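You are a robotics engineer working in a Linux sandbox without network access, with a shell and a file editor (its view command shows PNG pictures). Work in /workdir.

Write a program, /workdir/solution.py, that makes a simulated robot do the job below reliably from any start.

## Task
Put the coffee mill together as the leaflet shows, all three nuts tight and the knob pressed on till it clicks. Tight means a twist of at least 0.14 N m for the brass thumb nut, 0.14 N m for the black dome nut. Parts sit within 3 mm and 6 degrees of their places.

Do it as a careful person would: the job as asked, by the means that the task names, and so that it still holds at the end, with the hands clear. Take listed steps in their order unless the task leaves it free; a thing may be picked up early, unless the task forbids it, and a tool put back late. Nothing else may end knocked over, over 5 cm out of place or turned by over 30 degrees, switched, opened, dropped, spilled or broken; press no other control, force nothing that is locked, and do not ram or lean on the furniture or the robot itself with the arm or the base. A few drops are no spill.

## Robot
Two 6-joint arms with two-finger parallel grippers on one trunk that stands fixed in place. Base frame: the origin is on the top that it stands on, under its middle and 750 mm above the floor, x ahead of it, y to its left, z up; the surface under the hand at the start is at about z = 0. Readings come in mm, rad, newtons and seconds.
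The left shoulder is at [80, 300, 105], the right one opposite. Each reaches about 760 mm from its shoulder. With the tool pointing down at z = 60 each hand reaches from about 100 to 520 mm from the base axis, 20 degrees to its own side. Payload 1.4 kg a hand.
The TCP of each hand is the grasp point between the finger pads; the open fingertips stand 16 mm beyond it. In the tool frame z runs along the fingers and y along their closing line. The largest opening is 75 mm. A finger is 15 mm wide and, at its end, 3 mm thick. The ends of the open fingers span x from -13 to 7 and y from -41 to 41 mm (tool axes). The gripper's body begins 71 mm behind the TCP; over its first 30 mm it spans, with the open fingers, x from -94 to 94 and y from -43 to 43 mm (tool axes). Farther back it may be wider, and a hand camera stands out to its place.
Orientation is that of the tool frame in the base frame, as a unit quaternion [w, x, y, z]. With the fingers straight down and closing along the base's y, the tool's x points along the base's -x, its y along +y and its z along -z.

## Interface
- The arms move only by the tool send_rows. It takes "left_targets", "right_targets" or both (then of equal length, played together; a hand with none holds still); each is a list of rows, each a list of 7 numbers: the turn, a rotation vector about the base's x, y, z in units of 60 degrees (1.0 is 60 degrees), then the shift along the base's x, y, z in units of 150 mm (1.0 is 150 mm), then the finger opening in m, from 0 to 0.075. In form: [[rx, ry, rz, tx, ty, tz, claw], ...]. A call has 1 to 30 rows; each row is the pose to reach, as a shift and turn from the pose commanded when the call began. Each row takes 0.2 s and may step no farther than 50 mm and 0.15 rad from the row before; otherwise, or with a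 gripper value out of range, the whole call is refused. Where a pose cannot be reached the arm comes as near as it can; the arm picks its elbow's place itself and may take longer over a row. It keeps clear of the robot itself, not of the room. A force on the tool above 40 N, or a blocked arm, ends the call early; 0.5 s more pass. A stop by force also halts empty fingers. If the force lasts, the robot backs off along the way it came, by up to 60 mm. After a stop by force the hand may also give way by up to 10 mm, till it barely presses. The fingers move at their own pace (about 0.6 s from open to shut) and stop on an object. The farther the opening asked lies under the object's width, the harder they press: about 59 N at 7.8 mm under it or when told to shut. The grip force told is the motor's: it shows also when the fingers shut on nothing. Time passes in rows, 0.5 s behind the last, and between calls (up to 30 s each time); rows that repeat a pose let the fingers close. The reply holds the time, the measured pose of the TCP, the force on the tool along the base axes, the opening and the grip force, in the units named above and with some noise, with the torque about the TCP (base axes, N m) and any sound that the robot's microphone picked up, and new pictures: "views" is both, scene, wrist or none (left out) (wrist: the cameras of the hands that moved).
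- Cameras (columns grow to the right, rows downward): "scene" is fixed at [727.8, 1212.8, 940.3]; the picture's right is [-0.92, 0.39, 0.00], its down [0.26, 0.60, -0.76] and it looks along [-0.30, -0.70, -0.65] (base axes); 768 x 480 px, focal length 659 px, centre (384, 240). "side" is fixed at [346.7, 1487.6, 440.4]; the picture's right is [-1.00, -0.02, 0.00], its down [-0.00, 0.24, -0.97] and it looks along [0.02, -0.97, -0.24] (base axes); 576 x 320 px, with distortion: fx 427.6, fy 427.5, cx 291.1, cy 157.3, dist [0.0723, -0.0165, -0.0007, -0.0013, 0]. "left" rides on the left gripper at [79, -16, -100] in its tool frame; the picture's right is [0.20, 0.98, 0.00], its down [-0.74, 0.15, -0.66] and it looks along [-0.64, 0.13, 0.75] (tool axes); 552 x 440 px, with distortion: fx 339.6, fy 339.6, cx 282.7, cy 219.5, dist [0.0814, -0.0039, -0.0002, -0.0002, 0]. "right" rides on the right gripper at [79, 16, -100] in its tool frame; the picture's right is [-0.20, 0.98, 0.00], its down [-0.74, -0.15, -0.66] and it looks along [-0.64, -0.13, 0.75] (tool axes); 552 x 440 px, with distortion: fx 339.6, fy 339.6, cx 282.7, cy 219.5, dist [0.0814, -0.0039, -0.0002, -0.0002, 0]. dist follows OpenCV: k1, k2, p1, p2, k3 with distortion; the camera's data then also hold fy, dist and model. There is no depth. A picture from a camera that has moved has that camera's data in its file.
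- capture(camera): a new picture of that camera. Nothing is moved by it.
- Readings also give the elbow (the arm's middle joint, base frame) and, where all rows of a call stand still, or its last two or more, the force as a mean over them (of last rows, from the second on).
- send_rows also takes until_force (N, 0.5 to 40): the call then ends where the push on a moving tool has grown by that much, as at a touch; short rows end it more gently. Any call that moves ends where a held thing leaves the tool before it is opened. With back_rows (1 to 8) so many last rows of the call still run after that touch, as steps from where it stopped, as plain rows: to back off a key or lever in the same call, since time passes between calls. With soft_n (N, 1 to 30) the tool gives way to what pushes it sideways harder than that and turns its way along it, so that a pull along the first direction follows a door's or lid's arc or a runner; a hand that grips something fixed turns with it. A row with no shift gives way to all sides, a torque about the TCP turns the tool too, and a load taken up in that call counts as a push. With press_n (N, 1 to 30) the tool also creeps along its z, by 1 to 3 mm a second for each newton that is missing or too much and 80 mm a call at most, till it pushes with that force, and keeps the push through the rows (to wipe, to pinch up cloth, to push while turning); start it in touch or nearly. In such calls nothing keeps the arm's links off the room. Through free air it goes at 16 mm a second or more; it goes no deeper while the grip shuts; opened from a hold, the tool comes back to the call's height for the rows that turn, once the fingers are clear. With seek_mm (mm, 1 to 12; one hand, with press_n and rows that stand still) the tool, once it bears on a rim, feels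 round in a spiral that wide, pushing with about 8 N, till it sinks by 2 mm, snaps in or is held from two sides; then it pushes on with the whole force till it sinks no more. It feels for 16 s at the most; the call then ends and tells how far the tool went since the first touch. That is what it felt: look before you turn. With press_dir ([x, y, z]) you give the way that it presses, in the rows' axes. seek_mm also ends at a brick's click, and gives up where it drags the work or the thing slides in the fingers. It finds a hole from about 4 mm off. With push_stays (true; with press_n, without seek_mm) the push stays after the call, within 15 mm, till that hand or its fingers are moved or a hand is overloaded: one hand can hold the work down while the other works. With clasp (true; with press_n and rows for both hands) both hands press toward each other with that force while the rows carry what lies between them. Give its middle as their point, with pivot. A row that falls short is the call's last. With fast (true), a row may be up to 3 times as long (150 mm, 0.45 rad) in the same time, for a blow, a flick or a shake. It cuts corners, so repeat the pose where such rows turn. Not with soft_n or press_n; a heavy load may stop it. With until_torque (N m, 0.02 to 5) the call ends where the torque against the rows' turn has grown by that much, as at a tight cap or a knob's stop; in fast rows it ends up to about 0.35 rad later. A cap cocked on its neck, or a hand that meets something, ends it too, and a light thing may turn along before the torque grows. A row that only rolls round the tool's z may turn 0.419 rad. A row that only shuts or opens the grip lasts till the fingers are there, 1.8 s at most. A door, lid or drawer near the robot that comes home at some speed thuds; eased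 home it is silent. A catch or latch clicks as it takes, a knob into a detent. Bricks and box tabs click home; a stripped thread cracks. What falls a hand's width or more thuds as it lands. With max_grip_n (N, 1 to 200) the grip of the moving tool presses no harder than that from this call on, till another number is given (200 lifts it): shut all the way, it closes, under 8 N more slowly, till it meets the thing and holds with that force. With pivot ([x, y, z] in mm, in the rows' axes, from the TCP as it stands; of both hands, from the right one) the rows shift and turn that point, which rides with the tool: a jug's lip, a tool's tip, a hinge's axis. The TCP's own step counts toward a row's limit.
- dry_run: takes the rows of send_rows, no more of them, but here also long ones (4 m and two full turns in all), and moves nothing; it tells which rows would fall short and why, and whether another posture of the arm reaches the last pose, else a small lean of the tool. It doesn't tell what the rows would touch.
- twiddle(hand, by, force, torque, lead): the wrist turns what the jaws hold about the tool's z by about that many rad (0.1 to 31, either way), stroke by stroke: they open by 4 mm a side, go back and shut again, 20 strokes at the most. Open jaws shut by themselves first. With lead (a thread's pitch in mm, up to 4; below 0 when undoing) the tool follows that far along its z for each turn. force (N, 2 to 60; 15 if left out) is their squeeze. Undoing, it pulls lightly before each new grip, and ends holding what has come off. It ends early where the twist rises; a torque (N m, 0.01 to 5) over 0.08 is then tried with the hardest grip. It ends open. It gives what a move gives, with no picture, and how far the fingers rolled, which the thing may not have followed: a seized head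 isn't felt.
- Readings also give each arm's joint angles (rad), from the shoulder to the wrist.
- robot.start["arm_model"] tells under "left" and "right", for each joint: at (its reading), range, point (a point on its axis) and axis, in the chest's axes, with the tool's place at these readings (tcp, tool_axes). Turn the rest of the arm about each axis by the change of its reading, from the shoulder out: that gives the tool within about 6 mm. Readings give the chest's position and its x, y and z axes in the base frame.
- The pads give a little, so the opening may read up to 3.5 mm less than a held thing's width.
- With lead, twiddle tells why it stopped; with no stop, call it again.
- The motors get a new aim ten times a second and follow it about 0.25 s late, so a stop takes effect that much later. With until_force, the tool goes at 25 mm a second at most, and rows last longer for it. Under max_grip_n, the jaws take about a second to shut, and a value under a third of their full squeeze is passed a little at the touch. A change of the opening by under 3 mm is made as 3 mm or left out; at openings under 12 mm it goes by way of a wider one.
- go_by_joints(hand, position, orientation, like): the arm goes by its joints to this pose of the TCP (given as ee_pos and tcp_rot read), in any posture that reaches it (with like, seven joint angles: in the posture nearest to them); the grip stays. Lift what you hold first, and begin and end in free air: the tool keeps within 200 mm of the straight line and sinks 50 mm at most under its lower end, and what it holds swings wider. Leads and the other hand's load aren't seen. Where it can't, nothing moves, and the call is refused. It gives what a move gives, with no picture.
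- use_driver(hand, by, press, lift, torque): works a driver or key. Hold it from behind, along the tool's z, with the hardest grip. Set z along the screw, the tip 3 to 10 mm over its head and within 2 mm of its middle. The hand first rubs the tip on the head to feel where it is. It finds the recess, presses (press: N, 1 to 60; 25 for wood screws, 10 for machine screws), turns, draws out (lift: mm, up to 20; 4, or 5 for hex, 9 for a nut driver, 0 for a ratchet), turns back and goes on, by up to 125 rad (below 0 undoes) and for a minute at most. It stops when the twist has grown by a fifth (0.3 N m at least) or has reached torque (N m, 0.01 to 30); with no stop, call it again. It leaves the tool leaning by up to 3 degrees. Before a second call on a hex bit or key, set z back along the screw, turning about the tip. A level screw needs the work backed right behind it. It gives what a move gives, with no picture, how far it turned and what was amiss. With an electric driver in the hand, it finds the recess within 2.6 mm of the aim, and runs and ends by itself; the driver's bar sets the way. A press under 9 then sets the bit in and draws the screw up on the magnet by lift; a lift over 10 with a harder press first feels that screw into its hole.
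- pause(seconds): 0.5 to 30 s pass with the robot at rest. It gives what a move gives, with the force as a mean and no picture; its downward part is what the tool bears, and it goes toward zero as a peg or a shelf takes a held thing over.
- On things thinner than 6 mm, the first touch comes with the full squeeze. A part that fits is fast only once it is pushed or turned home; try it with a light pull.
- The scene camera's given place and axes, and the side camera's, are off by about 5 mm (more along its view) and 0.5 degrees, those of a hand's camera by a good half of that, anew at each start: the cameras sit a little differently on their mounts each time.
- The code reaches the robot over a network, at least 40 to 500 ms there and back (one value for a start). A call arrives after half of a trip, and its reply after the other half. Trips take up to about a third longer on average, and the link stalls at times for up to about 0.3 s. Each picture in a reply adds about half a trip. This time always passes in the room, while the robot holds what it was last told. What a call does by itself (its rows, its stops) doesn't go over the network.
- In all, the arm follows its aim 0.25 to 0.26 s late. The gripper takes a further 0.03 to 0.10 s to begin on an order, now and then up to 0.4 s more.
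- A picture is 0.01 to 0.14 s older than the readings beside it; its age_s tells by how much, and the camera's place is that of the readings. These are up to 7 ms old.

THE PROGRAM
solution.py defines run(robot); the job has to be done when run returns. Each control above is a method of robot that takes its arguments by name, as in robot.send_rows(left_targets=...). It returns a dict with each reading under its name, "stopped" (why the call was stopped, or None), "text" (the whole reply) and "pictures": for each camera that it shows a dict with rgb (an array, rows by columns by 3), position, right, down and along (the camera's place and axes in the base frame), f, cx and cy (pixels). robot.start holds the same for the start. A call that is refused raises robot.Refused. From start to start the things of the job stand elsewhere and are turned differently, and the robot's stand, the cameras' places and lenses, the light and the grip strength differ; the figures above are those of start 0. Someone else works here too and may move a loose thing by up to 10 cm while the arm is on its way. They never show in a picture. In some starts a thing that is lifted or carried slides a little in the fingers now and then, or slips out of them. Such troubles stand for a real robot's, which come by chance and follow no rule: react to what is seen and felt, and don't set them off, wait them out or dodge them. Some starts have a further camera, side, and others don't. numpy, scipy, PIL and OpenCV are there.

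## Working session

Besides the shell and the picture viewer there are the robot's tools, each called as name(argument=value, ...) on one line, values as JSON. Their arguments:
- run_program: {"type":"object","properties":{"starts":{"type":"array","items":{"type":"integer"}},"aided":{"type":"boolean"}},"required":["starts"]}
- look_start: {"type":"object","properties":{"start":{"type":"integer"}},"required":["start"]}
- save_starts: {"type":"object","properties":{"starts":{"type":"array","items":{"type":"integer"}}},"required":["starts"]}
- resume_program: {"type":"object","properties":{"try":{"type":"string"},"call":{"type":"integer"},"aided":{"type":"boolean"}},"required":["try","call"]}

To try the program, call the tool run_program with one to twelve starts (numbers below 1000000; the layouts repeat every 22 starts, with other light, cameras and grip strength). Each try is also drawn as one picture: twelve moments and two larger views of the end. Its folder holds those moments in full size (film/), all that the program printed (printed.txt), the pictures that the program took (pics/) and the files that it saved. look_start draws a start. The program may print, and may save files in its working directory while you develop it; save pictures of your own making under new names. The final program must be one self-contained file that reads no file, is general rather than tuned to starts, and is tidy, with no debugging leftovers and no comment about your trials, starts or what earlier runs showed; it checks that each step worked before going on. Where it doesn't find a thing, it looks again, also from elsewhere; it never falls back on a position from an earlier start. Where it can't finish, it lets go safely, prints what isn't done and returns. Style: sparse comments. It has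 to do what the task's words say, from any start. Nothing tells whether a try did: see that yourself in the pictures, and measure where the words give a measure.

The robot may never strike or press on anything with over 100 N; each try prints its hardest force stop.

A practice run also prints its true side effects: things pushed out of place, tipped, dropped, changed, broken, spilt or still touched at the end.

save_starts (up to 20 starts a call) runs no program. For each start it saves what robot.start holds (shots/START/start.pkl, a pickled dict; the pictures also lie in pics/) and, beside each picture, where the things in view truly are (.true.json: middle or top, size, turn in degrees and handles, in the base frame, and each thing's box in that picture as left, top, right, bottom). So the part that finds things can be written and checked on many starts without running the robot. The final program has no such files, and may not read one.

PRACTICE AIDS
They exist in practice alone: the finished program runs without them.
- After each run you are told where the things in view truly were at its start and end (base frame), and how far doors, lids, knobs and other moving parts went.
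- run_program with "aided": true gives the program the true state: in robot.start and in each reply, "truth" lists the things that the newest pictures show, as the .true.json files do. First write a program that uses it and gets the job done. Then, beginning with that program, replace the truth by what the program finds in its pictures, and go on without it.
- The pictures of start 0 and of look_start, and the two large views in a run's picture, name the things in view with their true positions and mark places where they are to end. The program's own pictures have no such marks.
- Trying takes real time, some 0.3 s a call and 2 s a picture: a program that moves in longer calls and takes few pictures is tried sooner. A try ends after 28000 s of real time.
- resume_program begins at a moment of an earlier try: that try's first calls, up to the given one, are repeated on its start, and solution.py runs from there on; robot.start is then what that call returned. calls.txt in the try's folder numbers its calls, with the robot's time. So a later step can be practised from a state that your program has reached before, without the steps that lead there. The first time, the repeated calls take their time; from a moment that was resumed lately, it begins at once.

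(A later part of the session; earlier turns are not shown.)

```bash
cd /workdir; sed -n 1,330p src/75_planning.py
```

```text
# ---------------------------------------------------------------- where parts are held and where they belong

TURNS = np.arange(24) * PI / 12


class Hold:
    """Where an upright part is pinched: fingertips down to `level`, across `width`, first opened by `gap` more.
    With a gap below zero the fingers go into a hollow and spread. A `spare` hold is for carrying only."""

    def __init__(self, level, width, headings=TURNS / DEG, at=(0, 0), gap=20, leans=range(-132, 133, 6), spare=False,
                 frame=np.eye(4)):
        self.level, self.width, self.at, self.spare, self.frame = level, width, at, spare, frame
        self.opening, self.shut = width + gap, 0.0 if gap > 0 else OPEN
        self.tools = [self.tool(heading * DEG, lean * DEG) for heading in headings for lean in leans]

    def tool(self, heading, lean):
        R = hand_turn(heading, lean)
        p = vec(*self.at, 0) - R @ PAD
        p[2] = self.level - min(R[2] @ (x, 0, TIP) for x in (-5.4, 5.9))
        return self.frame @ pose(p, R)


class Seat:
    """Where a part belongs on its parent. Along z of `frame` it is free above `clear`, may catch at the
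    `gates` and comes to rest or is let go at `rest`."""

    def __init__(self, parent, place, gates, clear, play, rest=0.0, lean=46, frame=np.eye(4), spot=(0, 0)):
        self.parent, self.place, self.gates, self.clear, self.play = parent, place, gates, clear, play
        self.rest, self.lean, self.frame, self.spot = rest, lean * DEG, frame, spot
        self.level = frame[2, 2] < 0.5

    def way(self, home):
        poses = [home @ self.frame @ pose((*self.spot, h)) @ inv(self.frame) for h in (self.rest, self.clear + 8)]
        return poses + [lifted(poses[-1], RISE)] * int(self.level)


RISE = 45.0
LYING = pose(R=[(0, 0, -1), (-1, 0, 0), (0, 1, 0)])
ACROSS = [h + d for h in (0, 180) for d in (0, 15, -15, 30, -30)]
HOLDS = {
    "body": [Hold(64, 28, gap=-16, leans=(16, 22, 28))],
    "drawer": [Hold(31, 7.9, (0, 180), (0, -3.95), 12)] + [
        Hold(22, 4.9, (90, 270), (x, 45), spare=True) for x in (-42, 42)],
    "ring": [Hold(14, 41.7, [h + d for h in (0, 180) for d in range(-45, 46, 15)])],
    "spindle": [Hold(50, 9.8)],
    "hopper": [Hold(36.5, 18.8, ACROSS, gap=16)] + [
        Hold(36.5, 3.1, (a - 90, a + 90), 38.5 * rz(a * DEG)[:2, 0], 16, range(30, 61, 6), True)
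        for a in (25, 40, 55, 125, 140, 155, 205, 220, 235, 305, 320, 335)],
    "nut": [Hold(4.5, 21.5, gap=16)],
    "lid": [Hold(7, 29.8)],
    "wheel": [Hold(1.5, 39)],
    "crank": [Hold(1, 23.3, (0, 15, -15, 180, 165, 195), gap=16), Hold(11, 5.9, at=(CRANK, 0), spare=True)] + [
        Hold(1, 14, (0, 180), (x, 0), 16, spare=True) for x in (35, 58)],
    "dome": [Hold(2.5, 21.4)],
    "knob": [Hold(22, 28.6), Hold(-6, 40, (0, 180), (0, 20), 16, range(-42, 49, 6), True, LYING)],
}
PUSHER = Hold(13, 0, (), (0, -31))
SEATS = {
    "drawer": Seat("body", (0, FRONT, SILL), [107.4], 109, 1.5, 38, 31, frame=pose((0, 107.35, 0)) @ FORWARD, spot=(0, 4.5)),
    "ring": Seat("body", (0, 0, POCKET), [14], 14, 1.0, 6),
    "spindle": Seat("body", (0, 0, POCKET), [8], 30, 0.6),
    "hopper": Seat("body", (0, 0, PLATE), [54.5, 41.9, 33.5, 17, 8], 91, 0.8),
    "nut 1": Seat("body", (STUD, STUD, PLATE + EAR), [12.5], 13, 0.8, 6.3),
    "nut 2": Seat("body", (-STUD, -STUD, PLATE + EAR), [12.5], 13, 0.8, 6.3),
    "lid": Seat("spindle", (0, 0, 60), [45, 32.4, 24], 45, 0.6),
    "wheel": Seat("spindle", (0, 0, 74), [31, 18.4, 10], 31, 0.8),
    "crank": Seat("spindle", (0, 0, 84), [21, 8.4], 21, 0.6),
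    "dome": Seat("spindle", (0, 0, 91.4), [13.6], 14, 0.8, 6.7),
    "knob": Seat("crank", (CRANK, 0, 7.4), [15.8], 16, 0.6, 10, 31),
}
STAND = Seat("block", (0, 0, 14), [8], 10, 0.6)
LOOSE = {"spindle": spread(0.3, (0.3, 0.3, 12)), "crank": about((19, 0, 0), spread(0.8, (2, 4, 5)))}
FOOT = (-70, -70), (70, 70)
LANE = (-52, -212), (52, -65)


class Move:
    """An arm, how it holds a thing (G: the tool in the thing's axes) and the pose that the thing is to get."""

    def __init__(self, arm, thing, hold, G, goal):
        self.arm, self.thing, self.hold, self.G, self.goal = arm, thing, hold, G, goal


def filled(P):
    """Points all over the convex figure that the points P span on the table."""
    corners = P[ConvexHull(P[:, :2]).vertices, :2]
    rim = np.vstack([np.linspace(a, b, math.ceil(norm(b - a) / 10), endpoint=False)
                     for a, b in zip(corners, np.roll(corners, -1, 0))])
    rim = rim[np.unique(np.round(rim / 7), axis=0, return_index=True)[1]]
    return np.vstack([rim.mean(0) + (rim[::k] - rim.mean(0)) * s for k, s in ((1, 1), (2, 0.65), (4, 0.3))])


def corners_of(rectangle):
    return np.array([(x, y, 0) for x, _ in rectangle for _, y in rectangle], float)


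def gaps(poses, rectangle, P):
    """For each pose, how far the points P stay outside a rectangle in its axes."""
    Q = (P - poses[:, None, :2, 3]) @ poses[:, :2, :2]
    return np.linalg.norm(np.maximum(np.maximum(rectangle[0] - Q, Q - rectangle[1]), 0), axis=2).min(1)


def longest_run(good):
    """Indices of the longest unbroken stretch of a ring of flags, counting down."""
    n = len(good)
    runs = ([*itertools.takewhile(lambda i: good[i], ((k - j) % n for j in range(n)))] for k in range(n))
    return max(runs, key=len)


class Planner:
    def __init__(self, world):
        self.world, self.site, self.whim, self.tried = world, None, 0.0, []
        self.holds = {kind: [hold for hold in holds for _ in hold.tools] for kind, holds in HOLDS.items()}
        self.tools = {kind: np.array([G for hold in holds for G in hold.tools]) for kind, holds in HOLDS.items()}
        self.spare = {kind: np.array([hold.spare for hold in holds]) for kind, holds in self.holds.items()}
        self.feet = np.vstack([circle(r, 40, *a.base[:2, 3]) for a in world.arms for r in (100, 60)] + [circle(60, 30)])

    def on_table(self, poses, rectangle):
        P = (poses[:, None, :2, :2] @ corners_of(rectangle)[:, :2, None])[..., 0] + poses[:, None, :2, 3]
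        return np.all(self.world.beyond_table(P) < 10, 1)

    def outline(self, thing):
        return filled(apply(thing.T, thing.solid.hull))

    def home(self, name, site=None):
        """Where a part will be, with the body at its site and the crank as the leaflet has it."""
        if name == "body":
            return self.site if site is None else site
        return self.home(SEATS[name].parent, site) @ pose(SEATS[name].place)

    def homes(self, thing):
        seat, turns = SEATS[thing.name], thing.solid.turns or 24
        parent = self.world[seat.parent]
        T = parent.T @ pose(seat.place) if parent.done else self.home(thing.name)
        turns = (4 if parent.done else 24) if thing.name == "crank" else turns
        return [T @ flat(0, 0, 2 * PI * k / turns) for k in range(turns)]

    # ------------------------------------------------------------ carrying a part

    def ease(self, arm, thing, ways, seat=None, grips=slice(None)):
        """The cost of each grip (columns) for taking a thing through each list of poses (rows)."""
        ways, tools = np.asarray(ways), self.tools[thing.kind][grips]
        if len(ways) > 1 and len(ways) * len(tools) > 20000:
            return np.vstack([self.ease(arm, thing, half, seat, grips) for half in np.array_split(ways, 2)])
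        T = ways[:, :, None] @ tools
        lean, spare = np.arccos(np.clip(-T[..., 2, 2], -1, 1)), self.spare[thing.kind][grips]
        camera = T[..., :3, :] @ (87, 0, -107, 1) - arm.base[:3, 3] * (1, 1, 0)
        fine = (lean < seat.lean) & ~spare if seat else lean < 62 * DEG
        fine &= (np.abs(T[..., 2, 1]) < 0.2) & (T[..., 2, :] @ (-94, 0, -62, 1) > 2) & (camera[..., 2] > 21)
        fine &= np.hypot(camera[..., 0], camera[..., 1]) > 85
        if seat is SEATS["knob"] and self.whim < 2:
            fine &= T[..., 2, 0] < 0.15  # the camera has to see under the knob
        cost = np.full(fine.shape, np.inf)
        cost[fine] = arm.strain(arm.backward(T[fine])) + 0.6 * lean[fine] ** 2
        return cost.max(1) + 0.5 * spare

    def passage(self, arm, thing, way, grip, obstacles):
        """Joint values for a grip along a list of poses, if the open hand has room there; else None."""
        G, opening = self.tools[thing.kind][grip], self.holds[thing.kind][grip].opening
        path = [arm.solve(T @ G, 0.03) for T in [way[0], lifted(way[0], 15), *way[1:]]]
        if any(q is None for q in path) or self.world.room(arm, path, opening, None, obstacles, -2, True) < 0.5:
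            return None
        if thing.name != "body" and self.world.room(arm, path[:2], opening, None, [(thing.solid, way[0])], -2, True) < -0.5:
            return None
        return path

    def takes(self, arm, thing, skip=(), most=40):
        """The easiest grips by which an arm can take a thing where it lies: {grip: (cost, joint values)}."""
        way = [thing.T, lifted(thing.T, self.rise(thing))]
        cost, obstacles = self.ease(arm, thing, [way])[0], self.world.obstacles(skip=[thing, *skip])
        cost, found = cost + self.whim * self.world.rng.random(len(cost)), {}
        for grip in np.argsort(cost)[:np.isfinite(cost).sum()]:
            path = self.passage(arm, thing, way, grip, obstacles) if len(found) < most else None
            if path:
                hands = ((q, *balls(arm, q, self.holds[thing.kind][grip].opening)) for q in path)
                cramp = max(24 - min(self_room(arm, q, P[:n], r[:n]) for q, P, r, n in hands), 0) / 6
                found[grip] = cost[grip] + cramp + self.staleness(thing.T @ self.tools[thing.kind][grip]), path
        return found

    def staleness(self, T):
        """A cost for coming near the tool poses that this step has tried already."""
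        return 2 * sum(norm(twist(other, T) * (1, 1, 1, 150, 150, 150)) < 75 for other in self.tried)

    def rise(self, thing):
        """How far a thing has to be lifted to come free."""
        seat = SEATS.get(thing.name)
        if seat and not seat.level and thing.parent is self.world[seat.parent]:
            return max(20.0, seat.clear + 8 - (thing.node.T[2, 3] - seat.place[2]))
        return RISE

    def choose(self, thing, goals, ways, extra, seat=None):
        """The cheapest move that takes a thing through one of the ways."""
        options, obstacles = [], self.world.obstacles(skip=[thing])
        takes = {arm: self.takes(arm, thing, most=150) for arm in self.world.arms}
        for arm, found in takes.items():
            grips = list(found)
            cost = 2 * self.ease(arm, thing, ways, seat, grips) + [found[g][0] for g in grips] + extra[:, None]
            order = np.argsort(cost, None)[:min(1500, np.isfinite(cost).sum())]
            options += [(cost[k, n], arm, k, grips[n]) for k, n in zip(*np.unravel_index(order, cost.shape))]
        barred, best, least = set(), None, np.inf
        for cost, arm, k, grip in sorted(options, key=lambda o: o[0]):
            G, hold = self.tools[thing.kind][grip], self.holds[thing.kind][grip]
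            key = arm, *np.round((ways[k][0] @ G)[:3].ravel() * 20)
            if cost >= least or key in barred or (arm, grip) in barred:
                continue
            path = self.passage(arm, thing, ways[k], grip, obstacles)
            if path and seat:
                cost += max(10 - self.world.room(arm, path[:1], hold.opening, None, obstacles, -50, True), 0) / 4
                cost += self.staleness(ways[k][0] @ G)
            if path and cost < least:
                if not arm.allowed(takes[arm][grip][1][::-1], hold.opening):
                    key = arm, grip
                elif arm.allowed(path[::-1], hold.opening):
                    best, least = Move(arm, thing, hold, G, goals[k]), cost
            barred.add(key)
        return best

    def to_seat(self, thing):
        seat, homes = SEATS[thing.name], self.homes(thing)
        extra = np.zeros(len(homes))
        if thing.name == "crank":
            toward = bearing(self.world.right.base[:3, 3] - homes[0][:3, 3])
            extra += [abs(wrap(yaw_of(T) - toward)) < 50 * DEG for T in homes]
        move = self.choose(thing, homes, np.array([seat.way(T) for T in homes]), extra, seat)
        if move:
            move.goal = inv(self.world[seat.parent].T) @ move.goal
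        return move

    def to_spot(self, thing, shun=None):
        """A move to a free spot of the table from which the thing is easier to fit."""
        world, seat = self.world, SEATS[thing.name]
        taken = [self.outline(t) for t in world.things.values() if t.known and t is not thing and not t.done]
        taken += [self.feet, filled(apply(self.site, corners_of(FOOT)))]
        if not world["drawer"].done and thing.name != "drawer":
            taken.append(filled(apply(self.site, corners_of(LANE) * (0.8, 1, 1))))
        if shun:
            taken += [circle(r, 30, *shun.middle[:2]) for r in (40, 80)]
        attitudes = [np.eye(4)] * (thing.name != "spindle")
        if tilt_of(thing.T) > 150 * DEG:
            tools = [self.tools[thing.kind][grip] for arm in world.arms for grip in self.takes(arm, thing, most=2)]
            attitudes = [thing.solid.resting(0, 0, ry(PI / 2) @ rz(-bearing(G[:3, 2]))) for G in tools]
        elif tilt_of(thing.T) > 20 * DEG:
            attitudes.append(shifted(thing.T, thing.middle * (-1, -1, 0)))
        gives = {arm: self.ease(arm, thing, [seat.way(T) for T in self.homes(thing)], seat).min(0)
                 for arm in world.arms}
        goals, extra = [], []
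        for attitude in attitudes:
            shape = apply(attitude, thing.solid.hull)[:, :2]
            rectangle = shape.min(0), shape.max(0)
            spots = np.array([flat(x, y, yaw) for x in range(60, 520, 30) for y in range(-210, 720, 30) for yaw in TURNS])
            spots = spots[self.on_table(spots, rectangle)]
            gap = np.concatenate([gaps(s, rectangle, np.vstack(taken)) for s in np.array_split(spots, 12)])
            cost = (np.maximum(55 - gap, 0) / 30) ** 2 + np.linalg.norm(spots[:, :3, 3] - thing.middle, axis=1) / 1500
            ways = np.stack([spots @ attitude, lifted(spots @ attitude, RISE)], 1)[gap > 12]
            stands = tilt_of(attitude) < 20 * DEG
            promise = np.full(len(ways), np.inf)
            for arm, give in gives.items():
                then = 2 * give
                if not stands and goals:
                    some = np.array(goals[:400])
                    then = np.minimum(then, 3 + self.ease(arm, thing, np.stack([some, lifted(some, RISE)], 1)).min(0))
                grips = np.argsort(then)[:min(150 if stands else 400, np.isfinite(then).sum())]
                if len(grips) and len(ways):
                    promise = np.minimum(promise, (self.ease(arm, thing, ways, grips=grips) + then[grips]).min(1))
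            cost = cost[gap > 12] + np.minimum(promise, 15) + 0.3 * world.rng.random(len(ways))
            cost[np.abs(ways[:, 0] - thing.T)[:, :3].reshape(-1, 12) @ np.tile((20, 20, 20, 1), 3) < 60] += 15
            best = np.argsort(cost)[:1200]
            goals, extra = goals + list(ways[best, 0]), extra + list(cost[best])
        return self.relay(thing, np.array(goals), np.array(extra)) if goals else None

    def relay(self, thing, goals, extra):
        """The cheapest move to one of the goals; where it leaves the thing lying, best so that there is a way on."""
        first, was = None, (thing.parent, thing.node.T)
        ways, up = np.stack([goals, lifted(goals, RISE)], 1), goals[:, 2, 2] > 0.9
        for _ in range(12):
            move = self.choose(thing, goals, ways, extra)
            first = first or move
            if not move or move.goal[2, 2] > 0.9:
                return move or first
            thing.parent, thing.node.T = None, move.goal
            onward = self.to_seat(thing) or up.any() and self.choose(thing, goals[up], ways[up], extra[up])
            thing.parent, thing.node.T = was
            if onward:
                return move
            extra = extra + 5 * (np.linalg.norm((goals - move.goal)[:, :3, 2:] * (150, 1), axis=(1, 2)) < 80)
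        return first

    def loose(self):
        return [t for t in self.world.things.values() if t.known and t.name in SEATS and not t.parent]

    def can_take(self, thing, skip):
        return any(arm.allowed(path[::-1], self.holds[thing.kind][grip].opening) for arm in self.world.arms
                   for grip, (_, path) in self.takes(arm, thing, skip, 12).items())

    def to_clear(self, thing, possible):
        """A move that takes away a neighbour without which something is possible."""
        near = [t for t in self.loose() if t is not thing and norm(t.middle - thing.middle) < 320]
        near.sort(key=lambda t: norm(t.middle - thing.middle))
        skips = [[t] for t in near] + [near[:n] for n in range(2, len(near) + 1)]
        for skip in skips if not possible(thing, ()) and possible(thing, near) else ():
            for other in skip if possible(thing, skip) else ():
                move = self.to_spot(other, thing)
                if move:
                    return move
        return None

    # ------------------------------------------------------------ pushing a part

    def remoteness(self, point):
        return min(norm((point - arm.base[:3, 3])[:2]) for arm in self.world.arms)

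    def slides(self, thing, skip):
        """Ways to push a thing over or to a better place, best first: direction, distance, the pusher's height."""
        world, outline, options = self.world, self.outline(thing), []
        if thing.name in ("hopper", "ring") and abs(thing.T[2, 2]) < 0.5:
            options.append((-1, -unit(thing.T[:3, 2] * (1, 1, 0)), 0.8 * thing.top, 0.72 * thing.top))
        others = [t for t in world.things.values() if t.known and not t.parent and t not in (thing, *skip)]
        taken = np.vstack([self.feet, *map(self.outline, others)])
        for way, far in itertools.product([rz(turn)[:, 0] for turn in TURNS], (45, 75, 110)):
            gap, end = [cdist(outline + way[:2] * d, taken).min() for d in np.linspace(0, far, 6)], shifted(thing.T, way * far)
            if min(gap[1:]) > min(gap[0] - 2, 12) and world.beyond_table(outline + way[:2] * far).max() < 10:
                cost = min(6, *(self.ease(arm, thing, [[end, lifted(end, RISE)]]).min() for arm in world.arms))
                cost += (max(70 - gap[-1], 0) / 30) ** 2 + max(self.remoteness(thing.middle + way * far) - 500, 0) / 30
                options.append((cost + self.whim * world.rng.random(), way, far, 0.0))
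        return [option[1:] for option in sorted(options, key=lambda o: o[0])]

    def pushers(self, thing, way, height):
        """Arms, openings and tool poses that put fingertips, or the end of a held part, behind a thing."""
        world, sides = self.world, ConvexHull(self.outline(thing)).equations
        size = np.min(-(sides[:, :2] @ thing.middle[:2] + sides[:, 2]) / np.maximum(sides[:, :2] @ -way[:2], 1e-6))
```

```bash
cd /workdir; sed -n 330,530p src/75_planning.py; cat src/80_handling.py
```

```text
        size = np.min(-(sides[:, :2] @ thing.middle[:2] + sides[:, 2]) / np.maximum(sides[:, :2] @ -way[:2], 1e-6))
        for arm, lean in itertools.product(world.arms, range(-18, 76, 3)):
            heading, load = bearing(thing.middle - arm.base[:3, 3]), world.carried(arm)
            abreast = wrap(bearing(way) - heading, PI)
            shapes = [(arm.width if load else 0, bank, 0) for bank in (0, PI / 2, -PI / 2)]
            if not load:
                shapes += [(OPEN, bank, 4) for bank in (PI / 2, -PI / 2) if lean >= 40]
                shapes += [(14, abreast, -25)] * (abs(math.sin(lean * DEG) * math.sin(abreast)) < 0.3)
            for width, bank, cost in shapes:
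                R, fingers = hand_turn(heading, lean * DEG, bank), SKIN + (0, width / 2, 0)
                P = (apply(load[1], load[0].skin) if load else np.vstack([fingers, fingers * (1, -1, 1)])) @ R.T
                tip = R[:, 2] * TIP if cost < 0 else P[P[:, 2] < P[:, 2].min() + 2].mean(0)
                for margin in (24, 16, 8):
                    T = pose(thing.middle - way * (size + margin) - tip, R)
                    T[2, 3] = height + 3 * bool(load) - P[:, 2].min()
                    q = arm.solve(T, 0.01)
                    if q is not None:
                        gap = world.room(arm, [q], width, load, [(thing.solid, thing.T)], -20, True)
                        yield abs(lean) - 0.5 * margin + 2 * max(5 - gap, 0) + cost, arm, width, T, size + margin

    def nudging(self, thing, skip=()):
        """An arm, its opening, a tool pose behind a thing and the push that makes it easier to take; or None."""
        world = self.world
        for way, far, height in self.slides(thing, skip)[:40]:
            for _, arm, width, T, lap in sorted(self.pushers(thing, way, height), key=lambda o: o[0])[:60]:
                poses = [lifted(T, RISE)] + [shifted(T, way * d) for d in np.linspace(0, lap + far, 6)]
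                path, load = [arm.solve(P, 0.01) for P in poses], world.carried(arm)
                if all(q is not None for q in path) and world.room(arm, path, width, load, [], -2, True) > 0:
                    room = world.room(arm, path, width, load, world.obstacles(arm, [thing, *skip]), -20, True)
                    if room > max(5 - 4 * self.whim, -2) and arm.allowed(path, width):
                        return arm, width, T, way * (lap + far)
        return None

    def pushing(self, drawer, only=None):
        """An arm and its tool poses (above, before the knob, with the drawer shut) to push the drawer in."""
        world, options = self.world, []
        home, obstacles = world["body"].T @ pose(SEATS["drawer"].place), world.obstacles(skip=[drawer])
        before = home @ pose((0, min(0, (inv(home) @ drawer.T)[1, 3]) - 12, 0))
        for arm, heading, lean in itertools.product([only] if only else world.arms, (0, PI), range(-24, 37, 6)):
            G = turned(PUSHER.tool(heading, lean * DEG), vec(10 * DEG, 0, 0), vec(0, -31, 13))
            poses = [lifted(before @ G, RISE), before @ G, home @ G]
            path = [arm.solve(T, 0.05) for T in poses]
            if all(q is not None for q in path) and world.room(arm, path, 0, None, obstacles, alone=True) > 2:
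                options.append((max(arm.strain(q) for q in path) + (lean * DEG) ** 2, arm, poses))
        if not options:
            raise Stuck("the drawer cannot be pushed in")
        return min(options, key=lambda o: o[0])[1:]

    # ------------------------------------------------------------ turning a nut

    def mill(self, site, names=("body", "drawer", "spindle", "hopper")):
        """What stands in the way of the hands once the mill is built up at a site."""
        world = self.world
        return ([(world[n].solid, self.home(n, site)) for n in names] +
                [(world[n].solid, world[n].T) for n in ("easel", "block") if world[n].known])

    def circles(self, arm, thing, axis, obstacles):
        """For some leans: the grip, and joint values at every turn about a nut where the open hand has room."""
        hold = HOLDS[thing.kind][0]
        for lean in (8, 16, 24, 32, 40):
            G, ring = lifted(hold.tool(0, lean * DEG), 2.5 * (thing.kind == "dome")), []
            for turn in np.arange(48) * PI / 24:
                q, above = (arm.solve(axis @ flat(0, 0, turn, height) @ G, 0.05) for height in (0, 8))
                free = q is not None and above is not None
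                free = free and self.world.room(arm, [q], hold.width + 12, None, obstacles, alone=True) > 2
                ring.append(q if free else None)
            yield G, ring

    def posts(self, arm, axis, obstacles, crank):
        """Tool poses (outside, inside the crank's circle) in which shut fingers bar the crank's way."""
        toward = bearing(arm.base[:3, 3] - axis[:3, 3])
        for side, lean in itertools.product(np.arange(-60, 61, 15) * DEG, (50 * DEG, 65 * DEG, 80 * DEG)):
            out, R = rz(toward + side)[:, 0], hand_turn(toward + side + PI, lean)
            poses = [pose(axis[:3, 3] + out * r - 24 * UP - R @ (5.9, 0, TIP), R) for r in (115, 70)]
            path = [arm.solve(T, 0.05) for T in poses]
            if crank is not None and abs(wrap(toward + side - crank)) < 25 * DEG or any(q is None for q in path):
                continue
            if self.world.room(arm, path, 0, None, obstacles, alone=True) > 8:
                yield poses, outer_balls(arm, path[1], 0), float(arm.strain(path[1]))

    def turning(self, thing, site, obstacles, crank=None):
        """How to turn a nut: (worth, arm, grip, stroke as (from, to), the other hand's post), or None."""
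        axis, options = self.home(thing.name, site), []
        for arm in self.world.arms:
            if options and max(o[0] for o in options) > 90 * DEG:
                break
            posts, extra = [(None, None, 0)], []
            if thing.name == "dome":
                posts = list(self.posts(self.world.other(arm), axis, obstacles, crank))
                extra = [(self.world.solids["sweep"], self.home("crank", site))]
            for G, ring in self.circles(arm, thing, axis, obstacles + extra) if posts else ():
                hands = [q is not None and outer_balls(arm, q, 35) for q in ring]
                for post, shape, strain in posts:
                    run = longest_run([h is not False and (post is None or apart(h, shape) > 16) for h in hands])
                    span = (len(run) - 1) * PI / 24
                    if span > 45 * DEG:
                        worth = min(span, 170 * DEG) + 0.8 * (-G[2, 2] - 1) - 0.2 * strain
                        options.append((worth, arm, G, (run[0] * PI / 24, run[0] * PI / 24 - span), post))
        return max(options, key=lambda o: o[0], default=None)

    # ------------------------------------------------------------ the body's site

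    def level_way(self, arm, body, G, goal, obstacles):
        """Joint values that lift the body, carry it upright to a pose and hold it above that."""
        def polar(T):
            d = T[:3, 3] - arm.base[:3, 3]
            return vec(bearing(d), math.hypot(d[0], d[1]), wrap(yaw_of(T @ G @ pose(R=DOWN)) - bearing(d)))

        start, end, load = polar(body.T), polar(goal), (body, inv(G))
        n = 2 + int(np.abs((end - start) * (300, 1, 100)).max() / 15)
        best, most = None, 8.0
        for bulge, rise in itertools.product((0, 50, -50, 100, 160), (60, 75, 45, 90, 32)):
            stations = start + np.outer(np.linspace(0, 1, n), end - start)
            stations[:, 1] += bulge * np.sin(np.linspace(0, PI, n))
            poses = (flat(*(arm.base[:2, 3] + far * rz(swing)[:2, 0]), swing + turn - yaw_of(G @ pose(R=DOWN)), rise)
                     for swing, far, turn in stations)
            path = list(itertools.takewhile(lambda q: q is not None, (arm.solve(T @ G, 0.03) for T in poses)))
            room = self.world.room(arm, path, 15, load, obstacles, alone=True) if len(path) == n else 0
            if room > 14:
                return path
            if room > most:
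                best, most = path, room
        return best

    def to_site(self, site, skip=()):
        """A move of the body to a site, with its way; or None."""
        body = self.world["body"]
        obstacles = self.world.obstacles(skip=[body, *skip])
        for arm in self.world.arms:
            for grip in self.takes(arm, body, skip):
                G = self.tools["body"][grip]
                if self.passage(arm, body, [site, lifted(site, RISE)], grip, obstacles):
                    move = Move(arm, body, HOLDS["body"][0], G, site)
                    move.path = self.level_way(arm, body, G, site, obstacles)
                    if move.path:
                        return move
        return None

    def in_the_way(self, sites, moved):
        """For each loose part, at which of the sites it would have to be cleared away, and how near it is."""
        for thing in self.loose():
            foot, lane = (gaps(sites, rectangle, self.outline(thing)) for rectangle in (FOOT, LANE))
            yield thing, moved & (foot < 22) | (lane < 10) & (thing.name != "drawer"), foot

    def workable(self, site):
        """Whether the steps that need most room can be done at a site."""
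        world, obstacles = self.world, self.mill(site, ["body"])
        drawer, seat = world["drawer"], SEATS["drawer"]
        way = seat.way(self.home("drawer", site))
        if not any(self.passage(arm, drawer, way, grip, obstacles) for arm in world.arms
                   for grip in np.flatnonzero(np.isfinite(self.ease(arm, drawer, [way], seat)[0]))):
            return False
        plans = (self.turning(world[name], site, self.mill(site)) for name in ("dome", "nut 1", "nut 2"))
        return all(plan and plan[0] > 65 * DEG for plan in plans)

    def choose_site(self):
        """Choose where the mill is built: both arms reach it there and the drawer has room to go in."""
        world, body, left = self.world, self.world["body"], self.world.left
        sites = np.array([flat(*body.T[:2, 3], yaw_of(body.T))] + [
            flat(*(left.base[:2, 3] + far * rz(swing * DEG)[:2, 0]), yaw)
            for far in range(240, 390, 20) for swing in range(-78, 19, 4) for yaw in TURNS])
        moved = np.arange(len(sites)) > 0
        cost = moved * 3 + np.linalg.norm(sites[:, :3, 3] - body.T[:3, 3], axis=1) / 400
        cost += (np.maximum(np.linalg.norm(sites[:, :3, 3] - world.right.base[:3, 3], axis=1) - 600, 0) / 90) ** 2
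        cost += (np.maximum(275 - np.linalg.norm(sites[:, :2, 3] - left.base[:2, 3], axis=1), 0) / 35) ** 2
        fixed = np.vstack([self.feet] + [self.outline(world[n]) for n in ("easel", "block") if world[n].known])
        cost[(gaps(sites, LANE, fixed) < 10) | moved & ((gaps(sites, FOOT, fixed) < 22) | ~self.on_table(sites, FOOT))] = np.inf
        for thing, blocks, gap in self.in_the_way(sites, moved):
            cost += np.where(blocks, 2 + (thing.solid.radius > 60), np.maximum(45 - gap, 0) / 45)
        sites, moved, cost = (a[np.isfinite(cost)] for a in (sites, moved, cost))
        for name, weight in (("drawer", 0.7), ("hopper", 0.3), ("knob", 0.7)):
            seat, thing = SEATS[name], world[name]
            ways = sites[:, None] @ np.array(seat.way(self.home(name, np.eye(4))))
            relays = [1.5 * np.isinf(self.ease(arm, thing, [[thing.T]])) * (name == "drawer") for arm in world.arms]
            cost += np.min([weight * self.ease(arm, thing, ways, seat) + relay + (arm is not left)
                            for arm, relay in zip(world.arms, relays)], (0, 2))
        lifts = [self.ease(arm, body, np.stack([sites, lifted(sites, RISE)], 1)) +
                 self.ease(arm, body, [[body.T, lifted(body.T, 32)]]) for arm in world.arms]
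        cost += np.where(moved, 0.3 * np.min(lifts, (0, 2)), 0)
        for _ in range(40):
            k = np.argmin(cost)
            if not np.isfinite(cost[k]):
                break
            blockers = [thing for thing, blocks, _ in self.in_the_way(sites[[k]], moved[[k]]) if blocks[0]]
            alike = (np.linalg.norm(sites[:, :3, 3] - sites[k, :3, 3], axis=1) < 30) & (sites[:, :3, 0] @ sites[k, :3, 0] > 0.9)
            if (not moved[k] or self.to_site(sites[k], blockers)) and self.workable(sites[k]):
                self.site = sites[k]
                return bool(moved[k])
            cost[alike] += 1.5
            cost[k] = np.inf
        raise Stuck("there is no room to build the mill")


# ---------------------------------------------------------------- fitting a held part

SPOTS = np.array([(x, y) for x in np.arange(-4, 4.1, 0.25) for y in np.arange(-4, 4.1, 0.25)])


class Fitting:
    """A held part on its way to its seat. Heights and offsets count from the seat, in its frame."""

    def __init__(self, world, move, seat=None):
        self.world, self.arm, self.thing, self.goal = world, move.arm, move.thing, move.goal
        self.seat = seat or SEATS[self.thing.name]
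        self.parent, self.depth = world[self.seat.parent], 9.0 if self.seat.level else 4.5
        self.spot, self.turn, self.doubt, self.drift = vec(*self.seat.spot), 0.0, 1.0, np.zeros(2)
        self.swings, self.misses = self.parent.name == "crank", []

    def offset(self):
        return twist(self.parent.T @ self.goal @ self.seat.frame, self.thing.T @ self.seat.frame)

    def tool_at(self, height, spot=None, turn=0.0):
        place = flat(*(self.spot if spot is None else spot), self.turn + turn, height)
        return self.parent.T @ self.goal @ self.seat.frame @ place @ inv(self.thing.node.T @ self.seat.frame)

    def joints(self, height, spot=None, rise=0.0, turn=0.0):
        q = self.arm.nearest(lifted(self.tool_at(height, spot, turn), rise), 10 if height > self.seat.clear else 5)
        if q is None:
            raise Stuck(f"the {self.thing.name} cannot be brought to its place")
        return q

    def look(self, keenly=False, across=False, touch=None):
        """Refine where the part and its seat are, also by the height of a touch. Gives whether each showed."""
        world, before, seen = self.world, self.offset()[:2], None
        if self.swings:
            world.belief.loosen(self.parent.node, spread(0, (0, 0, 2)))
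        if across:
            point = apply(self.thing.T @ self.seat.frame, -2 * UP)
            seen = True, world.watch_across(self.arm, self.parent, point)
        else:
            seen = world.watch(self.arm, self.parent, keenly or self.swings)
        if touch is not None and -0.7 * self.depth < self.offset()[2] - touch < 3:
            U = (self.parent.tool() @ (self.goal @ self.seat.frame)).inverse() @ self.thing.tool() @ self.seat.frame
            world.belief.tell(U, pose(U.T[:3, 3] * (1, 1, 0) + touch * UP, U.T[:3, :3]), (FREE, FREE, 0.5), FREE)
        self.misses = [spot + self.offset()[:2] - before for spot in self.misses]
        return seen

    def sink(self, height):
        """Aim the part at a height. Gives the height that it comes to."""
        now = self.offset()[2]
        self.arm.follow([self.joints(h) for h in np.linspace(now, height, 2 + int(abs(now - height) / 5))[1:]], 6)
        return self.offset()[2]

    def peck(self, gate):
        """Try the likeliest spots on a rim in turn till the part sinks."""
        centre, play = vec(*self.seat.spot), self.seat.play
        spots = SPOTS * (1, 0.3 if self.seat.level else 1) + centre
        prior, near = (1 + np.sum(SPOTS ** 2, 1) / (4 * self.doubt ** 2)) ** -3, cdist(spots, spots) < play + 0.3
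        for n in range(7):
            if self.swings and n:
                self.look()
            self.misses.append(self.offset()[:2])
            chance = prior * np.prod(1 - 0.8 * np.exp(-(cdist(spots, self.misses) / play) ** 4), 1)
            spot = spots[np.argmax(near @ chance)]
            path = [self.joints(gate + h * self.depth, spot - self.drift) for h in (0.55, 0.55, -0.2, -1)]
            self.arm.follow([self.joints(gate + 0.55 * self.depth, self.offset()[:2])] + path)
            offset = self.offset()
            self.drift += 0.4 * (offset[:2] - spot)
            if offset[2] < gate - 0.4 * self.depth:
                self.spot = offset[:2]
                return True
        return False

    def rub(self, gate):
        """Slide and twirl a part that is already caught on the spindle to and fro, under a light push."""
        arm, point = self.arm, self.thing.node.T[:3, 3]
        twirl = (11 if self.thing.name == "crank" else 3) * DEG
        for way in self.world.rng.uniform(0, PI) + vec(0, 1.9, 0.9, 2.6, 1.4):
            spot, rows = self.offset()[:2], []
            for push, turn in zip((1, 1, 0, -0.4, -0.7, -1, -1, 0, 0.4, 0.7, 1, 0), (1, 1, 0, -1, -1, 0) * 2):
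                q = self.joints(gate - 0.3, spot, turn=turn * twirl)
                rows.append(q + arm.yielded(q, 3 * push * rz(way)[:, 0] - 2 * UP, point))
            arm.play(rows)
            if self.offset()[2] < gate - 1.6:
                self.spot = self.offset()[:2] / 2
                return True
        return False

    def pass_gate(self, gate):
        arm, above, self.misses = self.arm, gate + 0.7 * self.depth, []
        caught = self.seat.parent == "spindle" and gate < self.seat.gates[0]
        if self.offset()[2] > above + 2:
            arm.line(self.tool_at(above), 10)
            self.look()
        square = caught and self.thing.name == "crank"
        for n, self.turn in enumerate(vec(*(0, 25, -25, 0, 45) if square else (0, 0, 1, -1, 0)) * DEG + self.turn):
            if self.offset()[2] > gate + 1:
                arm.settle(self.tool_at(min(above, self.offset()[2])), 0.6,
                           (self.thing.node.T @ self.seat.frame)[:3, 3], counts=(1, 1, 1 if self.seat.level else 0.2))
            if self.sink(gate - self.depth) < gate - 0.45 * self.depth:
                return True
            self.look(touch=gate)
            if self.offset()[2] < gate - 0.7 * self.depth:
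                return True
            if caught and self.rub(gate) or not square and self.peck(gate):
                return True
            self.doubt *= 1.2
            arm.follow([self.joints(above, self.offset()[:2])])
            self.look(across=n % 2 == 0 and n < 4 and not caught)
        return False

    def lower(self, wary=False):
        """Bring the part in as far as it goes by itself; if wary, after a look from the side."""
        seat, arm = self.seat, self.arm
        self.world.travel(arm, self.joints(seat.clear + 8, rise=RISE * seat.level))
        seen = self.look(keenly=True)
        if (wary or not all(seen)) and not self.look(across=True)[1] and not seen[1]:
            self.world.confirm(arm, self.parent)
        if seat.level:
            arm.line(self.tool_at(seat.clear + 10))
            self.look()
        if not all(map(self.pass_gate, seat.gates)):
            return False
        if seat.level:
            self.sink(seat.rest)
            arm.line(self.tool_at(seat.rest, (0, -1)), 6)
            return self.offset()[2] < seat.rest + 12
        sunk = any(self.sink(seat.rest - k * self.depth) < seat.rest + 2 for k in (0.9, 2))
        if self.swings:
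            self.look()
        return sunk and norm(self.offset()[:2]) < 5.5

    def withdraw(self):
        self.sink(self.seat.clear + 8)

    def press(self):
        """Push straight down, harder step by step, till the part clicks home."""
        arm, point, trim = self.arm, self.thing.node.T[:3, 3], np.zeros(6)
        self.spot = self.offset()[:2]
        for force in range(4, 37, 4):
            if self.snapped():
                break
            if self.offset()[2] < -6:
                self.withdraw()
                self.parent.lose(self.parent.middle)
                raise Stuck(f"the {self.thing.name} has missed its seat")
            q = self.joints(self.offset()[2])
            trim += 0.6 * (q - arm.q)
            arm.play([q + trim + arm.yielded(q, -force * UP, point)], 10)
        arm.play([arm.q], 12)

    def snapped(self):
        return "snap" in self.arm.heard or "click" in self.arm.heard


# ---------------------------------------------------------------- turning a nut

TWIST = 0.2
PITCH = 1.0


class Turning:
    """Strokes of a hand about a nut's axis. Turns count anticlockwise; a tightening stroke goes from hi to lo."""

    def __init__(self, world, thing, arm, G, stroke, post):
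        self.world, self.thing, self.arm, self.G, (self.hi, self.lo), self.post = world, thing, arm, G, stroke, post
        self.seat, self.width = SEATS[thing.name], HOLDS[thing.kind][0].width
        self.opening, self.at, self.height = self.width + 12, self.hi, 0.0
        self.place = np.add(self.seat.place, UP * POCKET * (thing.name == "dome"))

    def tool_at(self, turn, height=0.0):
        return self.world["body"].T @ pose(self.place + (max(self.height - 2, 0) + height) * UP, rz(turn)) @ self.G

    def arc(self, start, end, height=0.0, pace=0.25):
        turns = np.linspace(start, end, 1 + math.ceil(abs(end - start) / pace))[1:]
        path = [self.arm.nearest(self.tool_at(turn, height), 3) for turn in turns]
        if any(q is None for q in path):
            raise Stuck(f"the {self.thing.name} cannot be turned")
        return path

    def enter(self):
        arm, world = self.arm, self.world
        world.open(arm, self.opening)
        for within, height, self.at in itertools.product((0, 12), (34, 26), np.linspace(self.hi, self.lo, 6)):
            T = self.tool_at(self.at, height)
            q = arm.nearest(T, within) if within else arm.solve(T)
            if q is not None and world.room(arm, [q], self.opening) > 2:
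                break
        world.travel(arm, q)
        if not world.watch(arm, self.thing, True)[1]:
            world.confirm(arm, self.thing)
        self.height = np.clip(self.thing.node.T[2, 3] - self.seat.place[2], 0, self.seat.rest)
        arm.line(self.tool_at(self.at), within=12)
        world.watch(arm, self.thing)

    def grip(self, turn, force):
        """Go to a turn with open fingers and shut them on the nut; higher up if they catch what is under it."""
        arm = self.arm
        for _ in range(3):
            back = [arm.aim] + (self.arc(self.at, turn) or [arm.nearest(self.tool_at(turn), 20)])
            if not arm.send(back + back[-1:] * 2, [self.opening] * (len(back) + 1) + [0], fast=True, max_grip_n=force):
                raise Stuck(f"the {arm.name} hand is held up")
            self.at = turn
            if arm.width < self.width - 4:
                break
            if arm.width < self.width + 0.55:
                return
            self.height = max(self.height, 2) + 2
        self.thing.lose(self.thing.middle)
        raise Stuck(f"the fingers have lost the {self.thing.name}")

    def stroke(self, start, end, force, pace=0.25, torque=None):
        """Turn the nut from start to end with this grip. False if the twist stopped the hand."""
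        arm, middle = self.arm, (start + end) / 2
        self.grip(start, force)
        turn = self.arc(start, end, -1.0, pace)[:30]
        whole = arm.send(turn, fast=pace > 0.14, **({"until_torque": torque} if torque else {}))
        self.at = middle + rotvec(arm.T[:3, :3] @ self.tool_at(middle)[:3, :3].T)[2]
        self.height -= PITCH * (start - self.at) / (2 * PI)
        return whole or arm.width < self.width - 4

    def tighten(self):
        """Run the nut down in a light grip, then turn it slowly in a firm one till the twist keeps stopping it."""
        strokes, stops = math.ceil(8 * 2 * PI / (self.hi - self.lo)), 0
        for _ in range(strokes):
            if not self.stroke(self.hi, self.lo, 15, torque=0.1):
                break
        for _ in range(strokes + 8):
            stops = 0 if self.stroke(self.hi, self.lo, 200, 0.12, TWIST) else stops + 1
            if stops > 2 and self.hi - self.at < 70 * DEG:
                return True
        return False

    def turn_by(self, angle):
        for part in np.diff(np.linspace(0, angle, 1 + math.ceil(abs(angle) / (self.hi - self.lo)))):
            start = min(max(self.at, self.lo - min(part, 0)), self.hi - max(part, 0))
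            self.stroke(start, start + part, 27)
        self.arm.jaws(self.opening)

    def leave(self):
        self.arm.jaws(self.opening)
        self.world.rise(self.arm, 32)
```

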